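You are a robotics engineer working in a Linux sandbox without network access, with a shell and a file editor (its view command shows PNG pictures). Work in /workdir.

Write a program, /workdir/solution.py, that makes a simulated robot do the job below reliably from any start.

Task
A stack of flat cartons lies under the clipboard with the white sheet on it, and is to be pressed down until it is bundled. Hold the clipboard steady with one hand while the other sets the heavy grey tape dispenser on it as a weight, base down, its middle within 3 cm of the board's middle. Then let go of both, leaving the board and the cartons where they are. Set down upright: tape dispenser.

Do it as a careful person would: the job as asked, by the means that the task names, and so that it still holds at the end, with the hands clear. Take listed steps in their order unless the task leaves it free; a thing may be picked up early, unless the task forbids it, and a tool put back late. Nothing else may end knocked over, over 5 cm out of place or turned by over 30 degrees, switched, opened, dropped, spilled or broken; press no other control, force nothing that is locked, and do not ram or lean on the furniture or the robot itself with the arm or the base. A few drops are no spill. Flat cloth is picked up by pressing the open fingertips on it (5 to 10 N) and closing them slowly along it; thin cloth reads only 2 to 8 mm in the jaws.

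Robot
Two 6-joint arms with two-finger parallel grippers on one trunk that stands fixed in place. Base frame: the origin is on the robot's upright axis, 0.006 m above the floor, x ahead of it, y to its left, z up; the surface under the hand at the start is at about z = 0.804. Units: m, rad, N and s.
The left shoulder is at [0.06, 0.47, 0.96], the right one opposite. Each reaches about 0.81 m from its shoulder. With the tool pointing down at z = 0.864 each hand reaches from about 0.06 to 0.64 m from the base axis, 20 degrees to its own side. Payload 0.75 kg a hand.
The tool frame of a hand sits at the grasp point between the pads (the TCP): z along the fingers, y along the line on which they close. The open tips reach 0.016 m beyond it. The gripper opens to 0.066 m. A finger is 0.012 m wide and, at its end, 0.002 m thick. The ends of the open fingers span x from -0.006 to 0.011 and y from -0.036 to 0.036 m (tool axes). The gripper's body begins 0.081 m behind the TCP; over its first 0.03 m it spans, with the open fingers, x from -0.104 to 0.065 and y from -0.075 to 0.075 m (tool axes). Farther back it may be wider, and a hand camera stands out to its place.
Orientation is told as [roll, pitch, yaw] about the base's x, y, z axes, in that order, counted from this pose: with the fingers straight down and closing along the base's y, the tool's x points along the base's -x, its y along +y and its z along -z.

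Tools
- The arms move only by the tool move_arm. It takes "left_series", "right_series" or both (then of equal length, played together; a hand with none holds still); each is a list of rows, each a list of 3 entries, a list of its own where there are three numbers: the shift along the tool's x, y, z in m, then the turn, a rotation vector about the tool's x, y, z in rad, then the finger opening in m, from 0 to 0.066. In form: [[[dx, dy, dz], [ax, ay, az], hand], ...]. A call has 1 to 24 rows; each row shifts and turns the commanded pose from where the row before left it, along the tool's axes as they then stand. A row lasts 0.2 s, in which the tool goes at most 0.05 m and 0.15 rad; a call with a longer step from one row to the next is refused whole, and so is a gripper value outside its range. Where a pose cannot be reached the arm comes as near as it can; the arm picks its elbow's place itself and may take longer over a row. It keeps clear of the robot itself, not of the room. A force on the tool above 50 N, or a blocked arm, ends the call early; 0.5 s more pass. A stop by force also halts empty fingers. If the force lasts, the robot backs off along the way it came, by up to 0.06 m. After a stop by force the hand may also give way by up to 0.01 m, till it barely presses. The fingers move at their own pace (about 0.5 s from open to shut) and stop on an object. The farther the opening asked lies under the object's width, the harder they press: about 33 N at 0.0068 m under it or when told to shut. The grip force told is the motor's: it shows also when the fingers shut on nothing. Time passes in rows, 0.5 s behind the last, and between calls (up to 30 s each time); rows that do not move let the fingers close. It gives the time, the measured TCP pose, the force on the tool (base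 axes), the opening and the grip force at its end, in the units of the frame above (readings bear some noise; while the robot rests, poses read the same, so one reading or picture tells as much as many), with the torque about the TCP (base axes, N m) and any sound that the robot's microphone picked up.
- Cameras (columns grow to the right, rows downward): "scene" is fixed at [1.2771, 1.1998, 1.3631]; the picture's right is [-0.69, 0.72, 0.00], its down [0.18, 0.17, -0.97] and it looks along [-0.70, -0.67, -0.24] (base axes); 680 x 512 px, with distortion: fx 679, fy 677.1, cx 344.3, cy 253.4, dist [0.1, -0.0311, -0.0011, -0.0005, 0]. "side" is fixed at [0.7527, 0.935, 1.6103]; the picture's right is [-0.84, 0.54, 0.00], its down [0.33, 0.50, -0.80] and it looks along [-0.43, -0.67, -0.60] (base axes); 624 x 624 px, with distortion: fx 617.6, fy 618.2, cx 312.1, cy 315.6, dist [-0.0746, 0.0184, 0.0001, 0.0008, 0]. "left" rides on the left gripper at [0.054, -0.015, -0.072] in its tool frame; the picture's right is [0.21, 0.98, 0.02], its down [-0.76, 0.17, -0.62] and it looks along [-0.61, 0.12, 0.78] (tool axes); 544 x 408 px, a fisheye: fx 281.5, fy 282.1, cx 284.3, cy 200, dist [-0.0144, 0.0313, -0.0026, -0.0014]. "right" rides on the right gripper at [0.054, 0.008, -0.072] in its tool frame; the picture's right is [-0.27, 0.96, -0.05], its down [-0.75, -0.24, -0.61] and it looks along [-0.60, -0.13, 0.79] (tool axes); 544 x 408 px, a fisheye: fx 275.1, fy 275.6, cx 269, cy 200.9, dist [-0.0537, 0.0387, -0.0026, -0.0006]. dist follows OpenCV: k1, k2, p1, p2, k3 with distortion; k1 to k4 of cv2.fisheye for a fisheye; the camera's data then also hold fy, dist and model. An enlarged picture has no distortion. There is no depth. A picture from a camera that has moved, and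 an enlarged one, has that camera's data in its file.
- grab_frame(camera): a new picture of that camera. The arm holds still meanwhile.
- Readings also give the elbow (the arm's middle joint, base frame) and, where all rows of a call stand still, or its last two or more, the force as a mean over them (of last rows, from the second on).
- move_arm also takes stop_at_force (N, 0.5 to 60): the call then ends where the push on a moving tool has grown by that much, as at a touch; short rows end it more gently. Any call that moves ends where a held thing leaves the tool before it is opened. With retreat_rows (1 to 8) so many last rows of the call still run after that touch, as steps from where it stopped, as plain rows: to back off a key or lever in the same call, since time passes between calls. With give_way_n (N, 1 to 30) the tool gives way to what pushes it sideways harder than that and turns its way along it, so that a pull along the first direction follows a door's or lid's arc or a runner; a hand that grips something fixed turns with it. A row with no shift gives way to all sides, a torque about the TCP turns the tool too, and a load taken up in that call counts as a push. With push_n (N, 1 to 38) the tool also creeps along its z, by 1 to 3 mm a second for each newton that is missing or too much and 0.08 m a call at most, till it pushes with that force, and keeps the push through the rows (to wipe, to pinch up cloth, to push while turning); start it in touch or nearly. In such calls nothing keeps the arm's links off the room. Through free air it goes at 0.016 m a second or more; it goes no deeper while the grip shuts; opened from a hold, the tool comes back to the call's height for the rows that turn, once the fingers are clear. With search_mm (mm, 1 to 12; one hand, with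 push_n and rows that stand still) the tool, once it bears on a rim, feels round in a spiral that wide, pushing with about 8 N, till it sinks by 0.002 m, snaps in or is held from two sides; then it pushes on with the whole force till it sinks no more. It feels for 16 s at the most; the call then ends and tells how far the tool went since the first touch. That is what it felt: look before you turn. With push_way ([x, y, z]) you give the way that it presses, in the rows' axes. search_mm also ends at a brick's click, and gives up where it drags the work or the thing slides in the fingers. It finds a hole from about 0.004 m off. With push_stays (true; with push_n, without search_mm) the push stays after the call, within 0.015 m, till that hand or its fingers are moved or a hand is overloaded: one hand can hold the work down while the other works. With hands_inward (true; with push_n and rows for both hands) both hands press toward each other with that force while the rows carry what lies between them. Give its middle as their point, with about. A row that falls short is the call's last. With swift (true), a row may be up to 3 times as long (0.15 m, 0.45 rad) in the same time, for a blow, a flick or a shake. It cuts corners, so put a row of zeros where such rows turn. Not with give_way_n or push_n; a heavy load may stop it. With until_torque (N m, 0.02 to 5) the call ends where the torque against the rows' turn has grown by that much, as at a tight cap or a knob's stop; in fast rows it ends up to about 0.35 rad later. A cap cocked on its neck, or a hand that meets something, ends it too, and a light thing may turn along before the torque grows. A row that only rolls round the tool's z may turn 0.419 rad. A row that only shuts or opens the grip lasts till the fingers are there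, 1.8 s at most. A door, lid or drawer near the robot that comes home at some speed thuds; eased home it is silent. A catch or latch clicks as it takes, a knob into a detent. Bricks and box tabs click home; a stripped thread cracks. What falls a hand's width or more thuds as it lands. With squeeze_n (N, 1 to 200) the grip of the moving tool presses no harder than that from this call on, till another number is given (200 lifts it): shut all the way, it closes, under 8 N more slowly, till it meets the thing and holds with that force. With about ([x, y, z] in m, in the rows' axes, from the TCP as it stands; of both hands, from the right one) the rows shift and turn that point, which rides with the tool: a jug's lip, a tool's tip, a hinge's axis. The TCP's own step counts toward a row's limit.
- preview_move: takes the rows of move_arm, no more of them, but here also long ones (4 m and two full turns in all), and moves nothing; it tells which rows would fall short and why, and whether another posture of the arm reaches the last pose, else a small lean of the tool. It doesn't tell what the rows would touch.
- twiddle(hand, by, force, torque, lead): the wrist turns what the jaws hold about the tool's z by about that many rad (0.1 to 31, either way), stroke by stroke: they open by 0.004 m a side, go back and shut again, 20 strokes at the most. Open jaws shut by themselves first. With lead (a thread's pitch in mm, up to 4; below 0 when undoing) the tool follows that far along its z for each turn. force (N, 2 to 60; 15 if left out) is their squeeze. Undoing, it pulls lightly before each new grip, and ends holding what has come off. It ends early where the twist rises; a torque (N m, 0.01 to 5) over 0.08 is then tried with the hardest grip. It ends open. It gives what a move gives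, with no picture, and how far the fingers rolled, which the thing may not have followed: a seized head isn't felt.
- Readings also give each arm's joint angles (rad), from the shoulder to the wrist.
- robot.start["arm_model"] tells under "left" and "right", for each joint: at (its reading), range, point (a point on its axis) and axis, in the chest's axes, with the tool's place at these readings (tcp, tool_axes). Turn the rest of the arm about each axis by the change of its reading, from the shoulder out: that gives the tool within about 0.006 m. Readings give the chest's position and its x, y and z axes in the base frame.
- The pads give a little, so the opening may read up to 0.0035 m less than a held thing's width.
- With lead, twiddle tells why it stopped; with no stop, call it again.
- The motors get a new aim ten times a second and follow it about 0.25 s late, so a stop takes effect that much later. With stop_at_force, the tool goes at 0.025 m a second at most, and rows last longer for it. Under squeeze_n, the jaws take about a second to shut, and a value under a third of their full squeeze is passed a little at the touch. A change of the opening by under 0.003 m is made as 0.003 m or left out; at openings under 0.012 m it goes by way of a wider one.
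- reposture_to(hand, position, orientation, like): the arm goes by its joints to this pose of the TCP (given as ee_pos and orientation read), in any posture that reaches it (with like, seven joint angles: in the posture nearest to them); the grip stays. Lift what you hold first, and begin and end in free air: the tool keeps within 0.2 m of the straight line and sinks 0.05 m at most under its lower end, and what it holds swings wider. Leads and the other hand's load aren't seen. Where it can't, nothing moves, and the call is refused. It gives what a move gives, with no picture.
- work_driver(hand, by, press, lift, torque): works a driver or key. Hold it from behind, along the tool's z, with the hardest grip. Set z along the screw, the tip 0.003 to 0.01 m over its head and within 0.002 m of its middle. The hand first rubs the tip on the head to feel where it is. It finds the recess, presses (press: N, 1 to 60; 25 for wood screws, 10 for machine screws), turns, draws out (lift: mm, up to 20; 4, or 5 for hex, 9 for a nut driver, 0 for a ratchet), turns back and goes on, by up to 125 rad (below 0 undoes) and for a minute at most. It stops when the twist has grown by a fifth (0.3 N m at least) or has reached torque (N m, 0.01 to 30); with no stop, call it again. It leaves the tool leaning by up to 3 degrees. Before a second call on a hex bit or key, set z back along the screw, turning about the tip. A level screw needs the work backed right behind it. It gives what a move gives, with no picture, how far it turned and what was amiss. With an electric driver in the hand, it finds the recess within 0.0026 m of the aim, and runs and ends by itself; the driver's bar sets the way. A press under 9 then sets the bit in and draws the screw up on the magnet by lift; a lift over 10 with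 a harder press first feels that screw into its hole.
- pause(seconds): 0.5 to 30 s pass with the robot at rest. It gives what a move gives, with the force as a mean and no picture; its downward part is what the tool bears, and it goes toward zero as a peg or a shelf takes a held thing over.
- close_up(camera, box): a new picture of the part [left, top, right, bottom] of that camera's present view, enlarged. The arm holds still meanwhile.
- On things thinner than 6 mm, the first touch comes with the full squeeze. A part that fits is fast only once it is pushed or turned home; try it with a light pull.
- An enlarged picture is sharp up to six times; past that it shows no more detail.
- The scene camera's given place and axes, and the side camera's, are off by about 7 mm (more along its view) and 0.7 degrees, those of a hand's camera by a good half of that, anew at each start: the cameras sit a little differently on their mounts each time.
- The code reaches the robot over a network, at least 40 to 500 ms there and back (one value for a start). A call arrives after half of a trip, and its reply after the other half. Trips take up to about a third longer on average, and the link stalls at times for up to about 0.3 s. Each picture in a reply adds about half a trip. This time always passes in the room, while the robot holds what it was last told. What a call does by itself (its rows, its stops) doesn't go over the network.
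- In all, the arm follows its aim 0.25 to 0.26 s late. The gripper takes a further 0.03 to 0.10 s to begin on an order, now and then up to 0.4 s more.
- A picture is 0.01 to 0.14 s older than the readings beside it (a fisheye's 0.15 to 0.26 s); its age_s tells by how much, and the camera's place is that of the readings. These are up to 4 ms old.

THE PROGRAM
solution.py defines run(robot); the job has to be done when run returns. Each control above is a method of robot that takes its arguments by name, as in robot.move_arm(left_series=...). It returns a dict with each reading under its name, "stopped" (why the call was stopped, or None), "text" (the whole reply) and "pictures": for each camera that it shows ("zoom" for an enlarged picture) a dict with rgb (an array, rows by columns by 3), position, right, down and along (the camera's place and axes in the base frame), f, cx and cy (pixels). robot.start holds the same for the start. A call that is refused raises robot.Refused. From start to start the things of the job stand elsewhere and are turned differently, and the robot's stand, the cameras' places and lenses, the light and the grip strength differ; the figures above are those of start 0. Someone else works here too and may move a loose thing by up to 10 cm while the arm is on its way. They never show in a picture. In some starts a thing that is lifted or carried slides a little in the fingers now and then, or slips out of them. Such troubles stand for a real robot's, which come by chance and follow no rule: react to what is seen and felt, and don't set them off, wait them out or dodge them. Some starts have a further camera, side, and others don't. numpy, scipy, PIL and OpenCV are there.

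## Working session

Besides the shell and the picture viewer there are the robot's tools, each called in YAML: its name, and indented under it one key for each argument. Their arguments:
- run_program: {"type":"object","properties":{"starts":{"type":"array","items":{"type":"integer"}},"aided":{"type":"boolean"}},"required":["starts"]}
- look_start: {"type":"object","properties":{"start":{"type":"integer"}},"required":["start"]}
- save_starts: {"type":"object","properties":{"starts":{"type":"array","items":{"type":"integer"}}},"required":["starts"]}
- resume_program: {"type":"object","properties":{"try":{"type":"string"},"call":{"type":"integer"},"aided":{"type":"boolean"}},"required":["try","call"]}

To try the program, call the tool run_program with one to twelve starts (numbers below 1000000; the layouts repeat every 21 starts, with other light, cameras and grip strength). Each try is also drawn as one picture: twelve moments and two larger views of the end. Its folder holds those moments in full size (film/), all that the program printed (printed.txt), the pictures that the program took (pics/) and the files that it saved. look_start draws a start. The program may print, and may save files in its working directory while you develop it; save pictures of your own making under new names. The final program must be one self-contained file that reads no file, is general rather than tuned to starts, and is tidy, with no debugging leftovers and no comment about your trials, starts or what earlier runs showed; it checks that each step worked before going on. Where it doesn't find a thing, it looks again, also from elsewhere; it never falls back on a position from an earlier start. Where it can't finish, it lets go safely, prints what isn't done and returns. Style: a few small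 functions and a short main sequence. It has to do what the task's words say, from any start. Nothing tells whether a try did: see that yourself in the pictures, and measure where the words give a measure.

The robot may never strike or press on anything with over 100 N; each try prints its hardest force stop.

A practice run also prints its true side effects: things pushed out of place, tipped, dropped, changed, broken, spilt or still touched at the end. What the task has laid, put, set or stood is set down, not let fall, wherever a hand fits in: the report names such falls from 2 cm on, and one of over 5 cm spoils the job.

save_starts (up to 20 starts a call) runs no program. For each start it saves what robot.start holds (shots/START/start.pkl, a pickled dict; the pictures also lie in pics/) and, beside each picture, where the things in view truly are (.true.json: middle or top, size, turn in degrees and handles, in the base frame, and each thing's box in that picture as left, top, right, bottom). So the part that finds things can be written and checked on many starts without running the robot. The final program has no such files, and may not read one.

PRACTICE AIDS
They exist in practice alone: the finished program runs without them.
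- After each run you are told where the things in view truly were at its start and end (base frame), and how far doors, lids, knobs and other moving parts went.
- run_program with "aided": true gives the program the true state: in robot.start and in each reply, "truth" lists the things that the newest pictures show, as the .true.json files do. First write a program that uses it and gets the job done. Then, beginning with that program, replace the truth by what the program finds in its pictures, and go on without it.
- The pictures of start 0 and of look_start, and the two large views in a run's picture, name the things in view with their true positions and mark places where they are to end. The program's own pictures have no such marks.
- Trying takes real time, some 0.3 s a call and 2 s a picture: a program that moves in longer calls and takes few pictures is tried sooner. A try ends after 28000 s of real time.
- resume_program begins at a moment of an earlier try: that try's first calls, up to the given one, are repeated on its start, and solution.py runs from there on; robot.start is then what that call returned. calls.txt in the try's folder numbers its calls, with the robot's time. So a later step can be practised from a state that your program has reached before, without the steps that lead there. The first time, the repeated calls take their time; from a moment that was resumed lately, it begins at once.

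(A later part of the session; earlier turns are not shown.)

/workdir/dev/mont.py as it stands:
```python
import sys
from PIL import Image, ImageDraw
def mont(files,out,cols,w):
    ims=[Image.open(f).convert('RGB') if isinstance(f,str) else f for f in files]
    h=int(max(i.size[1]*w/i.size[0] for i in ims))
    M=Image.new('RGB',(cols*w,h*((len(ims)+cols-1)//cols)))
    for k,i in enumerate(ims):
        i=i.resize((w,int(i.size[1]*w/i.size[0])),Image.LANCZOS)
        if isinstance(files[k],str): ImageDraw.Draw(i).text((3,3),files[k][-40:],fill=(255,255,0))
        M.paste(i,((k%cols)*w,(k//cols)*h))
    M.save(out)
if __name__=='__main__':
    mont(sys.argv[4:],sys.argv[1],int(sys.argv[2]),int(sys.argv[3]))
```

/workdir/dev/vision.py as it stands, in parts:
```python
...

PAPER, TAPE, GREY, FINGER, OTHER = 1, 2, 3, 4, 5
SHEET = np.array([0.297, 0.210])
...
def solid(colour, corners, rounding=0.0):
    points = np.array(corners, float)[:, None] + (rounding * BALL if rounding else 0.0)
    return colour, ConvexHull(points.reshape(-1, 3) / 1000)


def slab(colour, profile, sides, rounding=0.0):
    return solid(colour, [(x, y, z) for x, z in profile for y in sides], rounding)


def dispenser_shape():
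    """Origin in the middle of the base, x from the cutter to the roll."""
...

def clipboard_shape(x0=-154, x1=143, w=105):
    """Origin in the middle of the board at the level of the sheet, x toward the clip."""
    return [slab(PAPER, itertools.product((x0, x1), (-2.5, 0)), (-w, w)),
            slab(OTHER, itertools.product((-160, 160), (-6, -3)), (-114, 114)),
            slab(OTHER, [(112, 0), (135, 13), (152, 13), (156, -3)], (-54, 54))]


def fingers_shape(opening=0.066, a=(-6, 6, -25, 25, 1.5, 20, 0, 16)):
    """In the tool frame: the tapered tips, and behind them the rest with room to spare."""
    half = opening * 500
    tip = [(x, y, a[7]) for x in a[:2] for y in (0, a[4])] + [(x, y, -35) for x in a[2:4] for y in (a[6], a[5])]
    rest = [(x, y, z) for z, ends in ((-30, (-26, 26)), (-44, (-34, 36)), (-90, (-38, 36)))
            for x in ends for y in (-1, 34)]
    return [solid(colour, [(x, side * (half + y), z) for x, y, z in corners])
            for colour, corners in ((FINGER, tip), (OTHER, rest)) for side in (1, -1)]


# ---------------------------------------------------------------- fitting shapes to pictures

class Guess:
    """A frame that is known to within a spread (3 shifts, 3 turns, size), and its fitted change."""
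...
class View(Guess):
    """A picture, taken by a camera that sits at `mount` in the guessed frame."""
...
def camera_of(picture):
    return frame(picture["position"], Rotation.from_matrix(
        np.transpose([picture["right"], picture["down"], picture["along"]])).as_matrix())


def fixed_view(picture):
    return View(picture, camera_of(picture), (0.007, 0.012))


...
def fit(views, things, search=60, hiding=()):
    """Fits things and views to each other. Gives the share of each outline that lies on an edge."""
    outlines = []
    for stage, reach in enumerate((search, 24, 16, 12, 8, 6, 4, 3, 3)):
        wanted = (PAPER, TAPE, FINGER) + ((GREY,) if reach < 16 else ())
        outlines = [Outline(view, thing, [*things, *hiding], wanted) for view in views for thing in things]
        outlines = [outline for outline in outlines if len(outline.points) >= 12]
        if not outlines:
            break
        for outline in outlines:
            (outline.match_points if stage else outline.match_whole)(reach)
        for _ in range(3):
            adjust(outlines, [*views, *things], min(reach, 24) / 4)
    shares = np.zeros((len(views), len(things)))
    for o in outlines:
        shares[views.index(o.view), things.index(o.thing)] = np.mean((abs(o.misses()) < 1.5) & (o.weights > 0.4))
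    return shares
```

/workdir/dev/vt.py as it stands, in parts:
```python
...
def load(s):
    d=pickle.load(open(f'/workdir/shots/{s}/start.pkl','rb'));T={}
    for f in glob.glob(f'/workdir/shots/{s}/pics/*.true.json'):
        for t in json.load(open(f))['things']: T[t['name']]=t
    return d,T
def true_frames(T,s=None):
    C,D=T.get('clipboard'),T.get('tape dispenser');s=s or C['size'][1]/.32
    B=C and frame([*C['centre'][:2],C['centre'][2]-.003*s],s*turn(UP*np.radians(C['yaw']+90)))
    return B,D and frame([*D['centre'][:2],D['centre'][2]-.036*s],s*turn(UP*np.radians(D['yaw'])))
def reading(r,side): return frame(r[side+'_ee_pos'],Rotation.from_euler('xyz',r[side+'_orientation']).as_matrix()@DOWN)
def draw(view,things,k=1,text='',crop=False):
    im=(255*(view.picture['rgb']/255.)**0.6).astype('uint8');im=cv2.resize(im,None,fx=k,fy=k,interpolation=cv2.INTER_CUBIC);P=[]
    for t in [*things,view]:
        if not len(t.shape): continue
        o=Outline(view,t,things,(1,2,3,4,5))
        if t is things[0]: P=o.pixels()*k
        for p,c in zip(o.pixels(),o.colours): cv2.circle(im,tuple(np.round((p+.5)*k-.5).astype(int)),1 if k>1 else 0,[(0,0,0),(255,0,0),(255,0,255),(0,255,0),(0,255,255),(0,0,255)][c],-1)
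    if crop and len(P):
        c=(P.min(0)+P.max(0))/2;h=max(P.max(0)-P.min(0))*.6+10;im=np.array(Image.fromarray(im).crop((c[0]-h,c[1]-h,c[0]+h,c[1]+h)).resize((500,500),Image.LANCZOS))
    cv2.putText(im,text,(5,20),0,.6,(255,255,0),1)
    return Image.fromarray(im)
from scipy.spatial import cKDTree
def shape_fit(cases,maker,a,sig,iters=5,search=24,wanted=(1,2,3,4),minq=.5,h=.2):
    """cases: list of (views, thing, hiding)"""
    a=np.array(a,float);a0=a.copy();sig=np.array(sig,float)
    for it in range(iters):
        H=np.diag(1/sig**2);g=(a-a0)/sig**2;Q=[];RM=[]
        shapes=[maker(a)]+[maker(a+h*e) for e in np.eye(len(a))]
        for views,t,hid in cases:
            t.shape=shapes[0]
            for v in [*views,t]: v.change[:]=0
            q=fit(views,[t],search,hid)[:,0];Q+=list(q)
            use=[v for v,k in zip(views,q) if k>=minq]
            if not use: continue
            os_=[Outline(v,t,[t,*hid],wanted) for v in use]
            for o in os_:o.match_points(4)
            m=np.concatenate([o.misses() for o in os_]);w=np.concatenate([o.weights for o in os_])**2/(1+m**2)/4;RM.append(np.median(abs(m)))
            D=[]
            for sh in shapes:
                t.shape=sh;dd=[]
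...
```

View /workdir/dev/a.png

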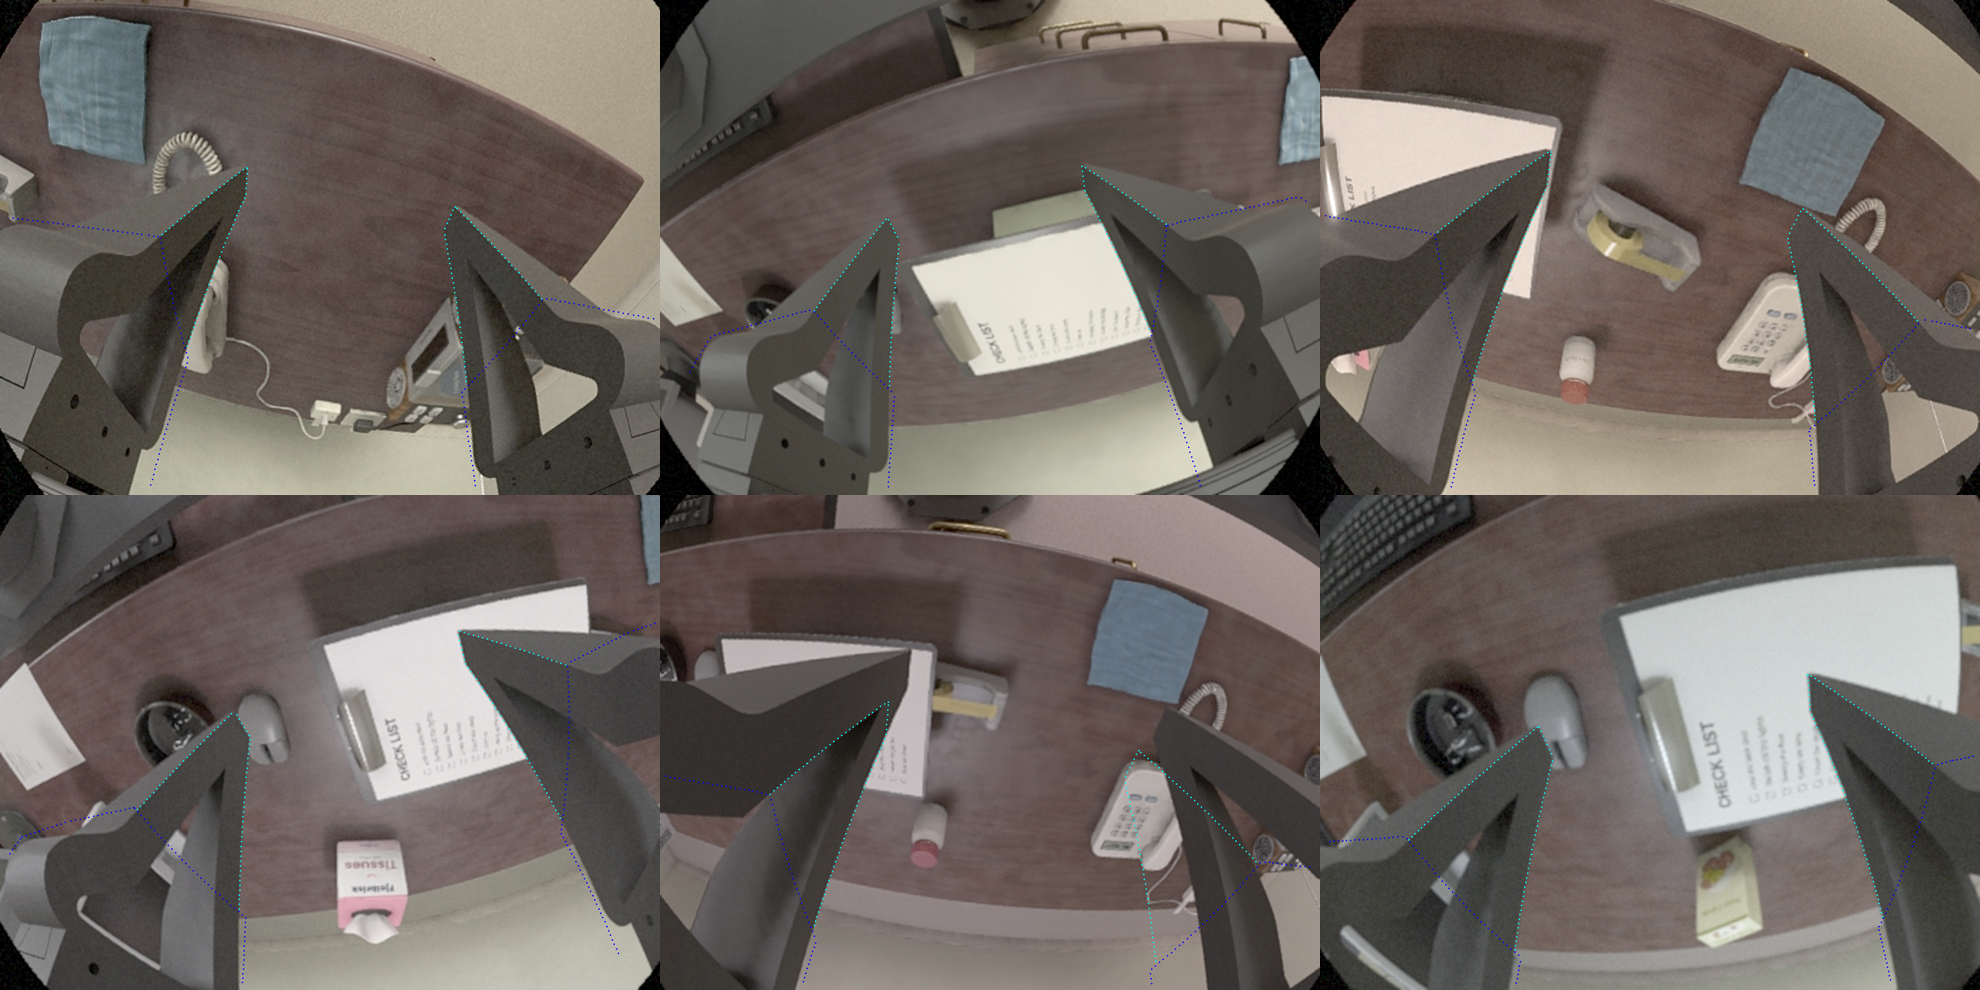

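```bash
cd /workdir; python3 - <<'E'
s=open('dev/vision.py').read()
s=s.replace("PAPER, TAPE, GREY, FINGER, OTHER = 1, 2, 3, 4, 5","PAPER, TAPE, GREY, FINGER, OTHER, PAD = range(1, 7)")
s=s.replace("wanted = (PAPER, TAPE, FINGER) +","wanted = (PAPER, TAPE, FINGER, PAD) +")
s+='''
def best_fit(views, things, tries, search=60, hiding=()):
    """The best of several fits, begun at scattered places within the spreads."""
    guesses, dice, results = [*views, *things], np.random.default_rng(0), []
    for attempt in range(tries):
        for guess in guesses:
            guess.change = dice.normal(size=7) * guess.spread * (attempt > 0)
        shares = fit(views, things, search, hiding)
        strain = sum(np.sum((guess.change / (guess.spread + 1e-12)) ** 2) for guess in guesses)
        results.append((shares.sum() - 0.004 * strain, shares, [guess.change for guess in guesses]))
    _, shares, changes = max(results, key=lambda result: result[0])
    for guess, change in zip(guesses, changes):
        guess.change = change
    return shares

'''
open('dev/vision.py','w').write(s)
s=open('dev/vt.py').read()
s=s.replace("(1,2,3,4,5))","(1,2,3,4,5,6))").replace("(0,0,255)][c]","(0,0,255),(255,255,0)][c]").replace("wanted=(1,2,3,4),minq=.5,h=.2","wanted=(1,2,3,4,6),minq=.5,h=.2,tries=(1,)")
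s=s.replace("""            for v in [*views,t]: v.change[:]=0
            q=fit(views,[t],search,hid)[:,0]""","""            n=tries[it%len(tries)]
            q=(best_fit(views,[t],n,search,hid) if n else fit(views,[t],4,hid))[:,0]""")
open('dev/vt.py','w').write(s)
E
cat > dev/t3.py <<'E'
from vt import *
def maker(a):
    pad=[(a[0],0,16),(a[1],0,16),(a[3],a[4],-35),(a[5],a[4],-35)]
    tip=pad+[(a[0],a[2],16),(a[1],a[2],16),(a[3],a[6],-35),(a[7],a[6],-35)]
    pad=[(x,y+e,z) for x,y,z in pad for e in (-0.05,0)]
    rest=[(x,y,z) for z,ends,ys in ((-33,(a[3]-1,a[5]+1),(a[4]-1,a[6]+1)),(-45,(-24,28),(6,26)),(-85,(-24,28),(6,34))) for x in ends for y in ys]
    return [solid(c,[(x,s*(33+y),z) for x,y,z in k]) for c,k in ((FINGER,tip),(PAD,pad),(OTHER,rest)) for s in (1,-1)]
cases=[]
for s in range(40):
    d,T=load(s)
    for side in ['left','right']:
        pic=d['pictures'][side];v=View(pic,inv(reading(d,side))@camera_of(pic),(.004,.007));cases.append(([v],Guess(np.eye(4)),[]))
a=shape_fit(cases,maker,[-1.3,8.5,1,-19.4,5,18,19,17],[5]*8,7,minq=.65,tries=(8,0,0))
C=np.array([c[0][0].change for c in cases])*1000;print(C.mean(0),C.std(0))
mont([draw(c[0][0],[c[1]],2) for c in cases[2:8]],'dev/a.png',3,600)
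E
time python3 dev/t3.py &
cat > dev/t4.py <<'E'
from vt import *
cases=[]
for s in range(40):
    d,T=load(s);B,D=true_frames(T)
    cases.append(([fixed_view(d['pictures'][c]) for c in ('scene','side')],Guess(B,[.0003]*3+[0,0,.005,.001]),[Guess(D,shape=dispenser_shape())]))
a=shape_fit(cases,lambda a:clipboard_shape(*a),[-154,143,105],[5]*3,4,search=40,minq=.6)
C=np.array([v.change for c in cases for v in c[0]])*1000;print(C.mean(0),C.std(0))
E
python3 dev/t4.py > dev/t4.txt; wait; cat dev/t4.txt
```

```text
0 [ -1.48   8.46   2.   -19.43   4.91  18.24  17.35  18.52] q [0.51 0.64 0.73 0.76] med 0.4202380952380965
1 [ -1.29   8.69   2.16 -19.28   4.89  18.56  16.    20.13] q [0.64 0.74 0.76 0.79] med 0.355485232067512
2 [ -1.44   8.55   2.17 -19.21   4.79  18.6   17.11  20.53] q [0.71 0.77 0.81 0.89] med 0.3604166666666674
3 [ -1.57   8.42   2.1  -19.11   4.67  18.6   20.29  19.97] q [0.81 0.87 0.94 0.99] med 0.3010416666666672
4 [ -1.51   8.51   1.89 -19.19   4.71  18.58  21.85  19.54] q [0.91 0.96 0.98 0.99] med 0.18958333333333793
5 [ -1.36   8.65   1.82 -19.26   4.81  18.63  22.45  19.41] q [0.91 0.96 0.98 1.  ] med 0.1770833333333375
6 [ -1.25   8.77   1.76 -19.35   4.91  18.67  22.97  19.32] q [0.91 0.96 0.98 1.  ] med 0.1750000000000048
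sd [0.15 0.14 0.09 0.16 0.08 0.12 0.28 0.16]
[-0.23  0.39 -0.1  -1.05  0.4   0.38  0.  ] [3.95 2.81 4.1  3.51 3.64 3.3  0.  ]
0 [-153.48  142.82  104.6 ] q [0.79 1.   1.   1.  ] med 0.16666666666665736
1 [-153.47  142.72  104.55] q [0.79 1.   1.   1.  ] med 0.1666666666666575
2 [-153.53  142.64  104.55] q [0.79 1.   1.   1.  ] med 0.16666666666665747
3 [-153.56  142.61  104.55] q [0.79 1.   1.   1.  ] med 0.1666666666666578
sd [0.77 0.87 0.12]
[-0.45  0.11 -1.57 -1.18 -0.05 -0.23  0.  ] [5.17 4.71 3.27 5.62 5.38 6.31 0.  ]
real	2m1.995s
user	2m0.331s
sys	0m0.686s
```

View /workdir/dev/a.png

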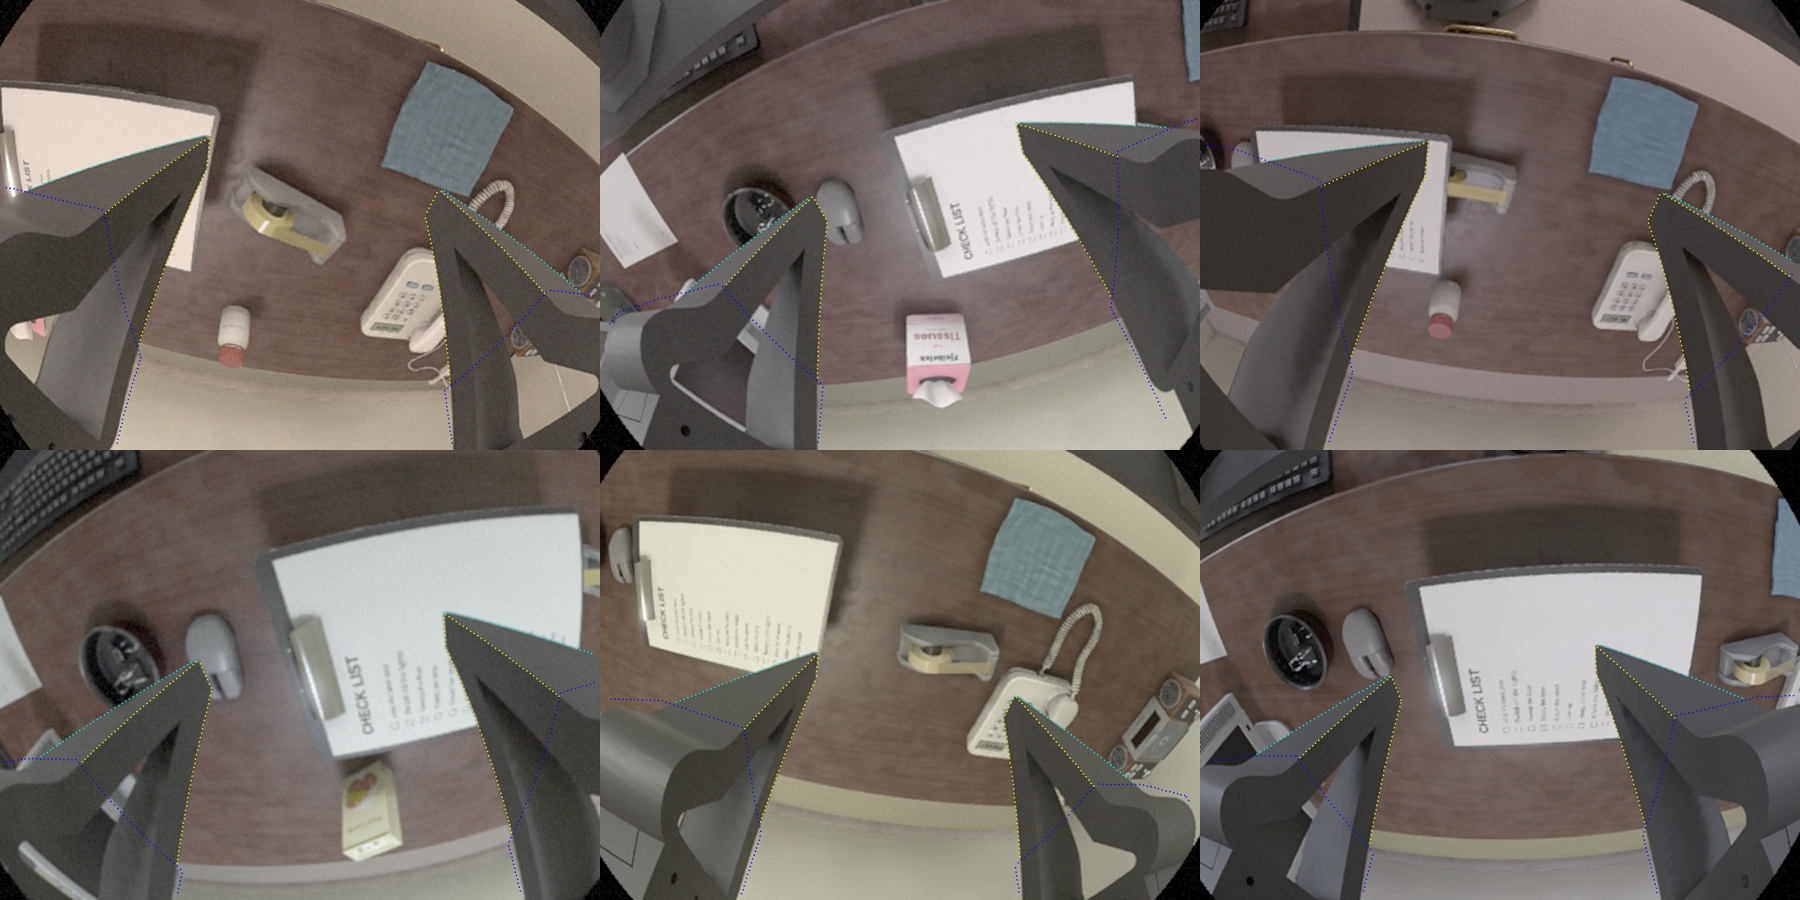

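```bash
cd /workdir; sed -i 's/(a\[7\],a\[6\],-35)/(a[5],a[6],-35)/; s/\[-1.3,8.5,1,-19.4,5,18,19,17\],\[5\]\*8,7,minq=.65,tries=(8,0,0)/[-1.3,8.7,1.8,-19.4,4.9,18.8,24],[5]*7,5,minq=.8,tries=(6,0,0,0,0)/; /^mont/d' dev/t3.py; python3 dev/t3.py > dev/t3.txt &
python3 - <<'E'
import re
s=open('dev/vision.py').read()
i=s.index('def fingers_shape');j=s.index('# ---------------------------------------------------------------- fitting')
s=s[:i]+'''def fingers_shape(opening):
    """In the tool frame: the tapered tips, their inner faces, and the rest with room to spare."""
    face = [(-1.3, 0, 16), (8.7, 0, 16), (-19.4, 5, -35), (18.8, 5, -35)]
    tip = face + [(x, 1.7 if z > 0 else 24, z) for x, _, z in face]
    pad = face + [(x, y - 0.05, z) for x, y, z in face]
    rest = [*itertools.product((-20, 20), (4, 25), [-33]), *itertools.product((-24, 29), (6, 34), (-45, -85))]
    return [solid(colour, [(x, side * (opening * 500 + y), z) for x, y, z in corners])
            for colour, corners in ((FINGER, tip), (PAD, pad), (OTHER, rest)) for side in (1, -1)]


'''+s[j:]
s=s.replace("def clipboard_shape(x0=-154, x1=143, w=105):","def clipboard_shape():").replace("(x0, x1), (-2.5, 0)), (-w, w))","(-153.6, 142.6), (-2.5, 0)), (-104.6, 104.6))")
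open('dev/vision.py','w').write(s)
E
cat >> dev/vt.py <<'E'
def mount_of(st,side):
    pic=st['pictures'][side];v=View(pic,inv(reading(st,side))@camera_of(pic),(.004,.007))
    best_fit([v],[Guess(np.eye(4),shape=fingers_shape(st[side+'_width']))],8,24)
    return v.prior,v.pose
def hand_view(pic,mounts,opening=.066,spread=(.006,.05)):
    return View(pic,camera_of(pic)@inv(mounts[0]),spread,mounts[1],fingers_shape(opening))
E
cat > dev/t5.py <<'E'
from vt import *
def maker(a):
    cx,cz,r,w,sx,sz,px,pz,qx,mz,nz,hx,hz,ix,iz,jx,jz,kx,kz,ex,yo,yi,bx,bz,fx,ux,uz=a
    roll=[(cx+r*np.cos(t),cz+r*np.sin(t)) for t in np.radians(range(0,360,15))]
    walls=([(fx,3),(px,pz),(qx,pz),(ux,uz),(ux,3)],[(fx,3),(-45,mz),(-5,nz),(ex,3)],[(-5,3),(-5,nz),(hx,hz),(ix,iz),(jx,jz),(kx,kz),(ex,3)])
    tx,tz=cx-r*.15,cz+r*.988
    return ([slab(TAPE,roll,(-w,w)),slab(TAPE,[(tx,tz),(tx,tz-.2),(sx,sz),(sx,sz-.2)],(-w,w)),
             slab(GREY,[(bx,3),(bx,bz),(-62,bz),(-62,3)],(-20,20),2),slab(GREY,[(-70,1),(-70,18),(72,18),(72,1)],(-22,22)),
             slab(GREY,[(64,1),(64,34),(70,34),(73,1)],(-22,22))]+[slab(GREY,wl,(yi*s,yo*s),3) for wl in walls for s in (1,-1)])
a0=[30,40,32,9.5,-68,57,-71.5,53.5,-64,29,33,25,47,38,49,64,36,71,24,72,26,22,-71,53,-72,-53,34]
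cases=[];SP=[.0005]*3+[0,0,.005,.001]
for run in ['003_start22','004_start7','005_start7']:
    st,LOG=pickle.load(open(f'runs/{run}/log.pkl','rb'));m=mount_of(st,'left');T={t['name']:t for t in st['truth']}
    for tag,cam,p,R,r in LOG:
        T.update({t['name']:t for t in r['truth']})
        if p is None and (tag=='disp' or cam=='left' and tag in('','over','tilt','hover')):
            pic=list(r['pictures'].values())[0];B,D=true_frames(T)
            cases.append(([hand_view(pic,m) if cam=='left' else fixed_view(pic)],Guess(D,SP),[Guess(B,shape=clipboard_shape())]))
n=len(cases)
for s in range(0,40,2):
    d,T=load(s);B,D=true_frames(T)
    cases.append(([hand_view(d['pictures']['left'],mount_of(d,'left'))]+[fixed_view(d['pictures'][c]) for c in ('scene','side')],Guess(D,SP),[Guess(B,shape=clipboard_shape())]))
a=shape_fit(cases,maker,a0,[2]*len(a0),4,search=100,minq=.7)
for c in cases[:n]: print(c[0][0].change[:6]*[1000,1000,1000,57,57,57])
mont([draw(c[0][0],[c[1],*c[2]],2,crop=True) for c in cases[:8]+cases[n-4:n]],'dev/a.png',4,480)
E
time python3 dev/t5.py; wait; cat dev/t3.txt
```

```text
0 [ 29.66  40.03  31.94   9.68 -67.03  56.57 -71.41  53.   -63.17  28.56  33.06  27.16  46.91  38.22  48.7   64.09  35.78  71.06  24.19  72.14  25.98  22.01 -71.21  52.97 -71.89 -52.95  34.02] q [0.   0.76 0.85 0.91] med 0.4145299145299161
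1 [ 29.38  40.08  32.01   9.71 -66.7   56.53 -71.33  52.76 -62.53  28.12  33.09  27.21  46.32  38.26  48.6   64.01  35.08  71.39  24.08  72.27  25.98  22.02 -71.24  53.13 -71.6  -52.9   34.78] q [0.   0.79 0.86 0.92] med 0.33958333333333596
2 [ 29.1   40.16  32.07   9.72 -65.87  56.45 -71.15  52.65 -61.71  27.72  33.11  27.42  46.28  38.42  48.5   64.18  34.29  71.61  23.93  72.39  25.96  22.02 -71.33  53.42 -71.25 -52.12  34.77] q [0.   0.78 0.88 0.94] med 0.3249999999999991
3 [ 29.02  40.17  32.15   9.72 -65.62  56.49 -71.17  52.63 -61.45  27.63  33.16  27.48  46.24  38.37  48.51  64.16  34.16  71.93  23.89  72.48  25.95  22.03 -71.64  53.54 -71.19 -52.01  35.08] q [0.   0.79 0.89 0.94] med 0.31666666666666643
sd [0.07 0.08 0.07 0.03 0.14 0.11 0.12 0.12 0.19 0.19 0.07 0.14 0.09 0.16 0.09 0.34 0.36 0.19 0.12 0.11 0.04 0.05 0.14 0.14 0.06 0.21 0.68]
[-1.13 -8.86 -7.53 -0.05  0.33  0.88]
[4.18 0.09 0.77 0.43 0.28 0.33]
[-1.03  1.85 -1.74 -0.5   0.78 -0.32]
[-1.03  1.99  0.9  -0.07 -0.5  -1.02]
[ 0.12  0.16  3.14 -0.3  -0.13 -0.65]
[-2.07  0.52  4.13 -0.32 -0.3   1.3 ]
[-1.92  0.15  3.07  0.73 -0.18 -1.05]
[-1.32 -1.38 -0.16 -0.4  -0.1  -0.49]
[-1.8  -0.99 -3.35 -0.17  0.05 -0.37]
[-2.29 -0.75  3.95 -0.2  -0.05 -0.6 ]
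[-1.54 -0.42 -5.87 -0.12  0.15 -0.3 ]
[-1.41 -0.53  4.45 -0.36 -0.15 -0.5 ]
[-5.87 -0.77  0.73  0.09  0.39 -0.23]
[ 2.73 -1.91 -0.76 -0.26 -0.16 -0.54]
[ 4.03 -1.51 -0.44 -0.24  0.28 -0.7 ]
[-8.49 -0.91 -0.16 -0.21  0.17 -0.45]
[-0.64  0.35  1.4  -0.11 -0.28  0.69]
[-0.08 -0.74  6.83  0.49 -0.53 -0.18]
[-0.6  -2.29  2.63 -0.34 -0.65 -0.5 ]
[-1.1  -2.29 -0.35  0.17  0.5  -0.46]
0 [ -1.3    8.7    1.7  -19.34   4.87  18.71  24.21] q [0.75 0.96 0.98 0.99] med 0.1751054852320736
1 [ -1.29   8.72   1.68 -19.36   4.89  18.68  24.34] q [0.91 0.96 0.98 0.99] med 0.17395833333333924
2 [ -1.28   8.73   1.65 -19.43   4.93  18.64  24.47] q [0.91 0.96 0.98 0.99] med 0.17500000000000576
3 [ -1.27   8.74   1.66 -19.5    4.98  18.62  24.58] q [0.91 0.96 0.98 0.99] med 0.17708333333333875
4 [ -1.28   8.73   1.68 -19.53   4.99  18.61  24.62] q [0.91 0.96 0.98 0.99] med 0.17708333333333953
sd [0.07 0.05 0.1  0.12 0.06 0.06 0.09]
[-0.12  0.39 -0.21 -1.04  0.33  0.28  0.  ] [4.01 2.82 4.11 3.23 3.33 3.92 0.  ]
real	2m1.171s
user	2m48.172s
sys	0m1.196s
```

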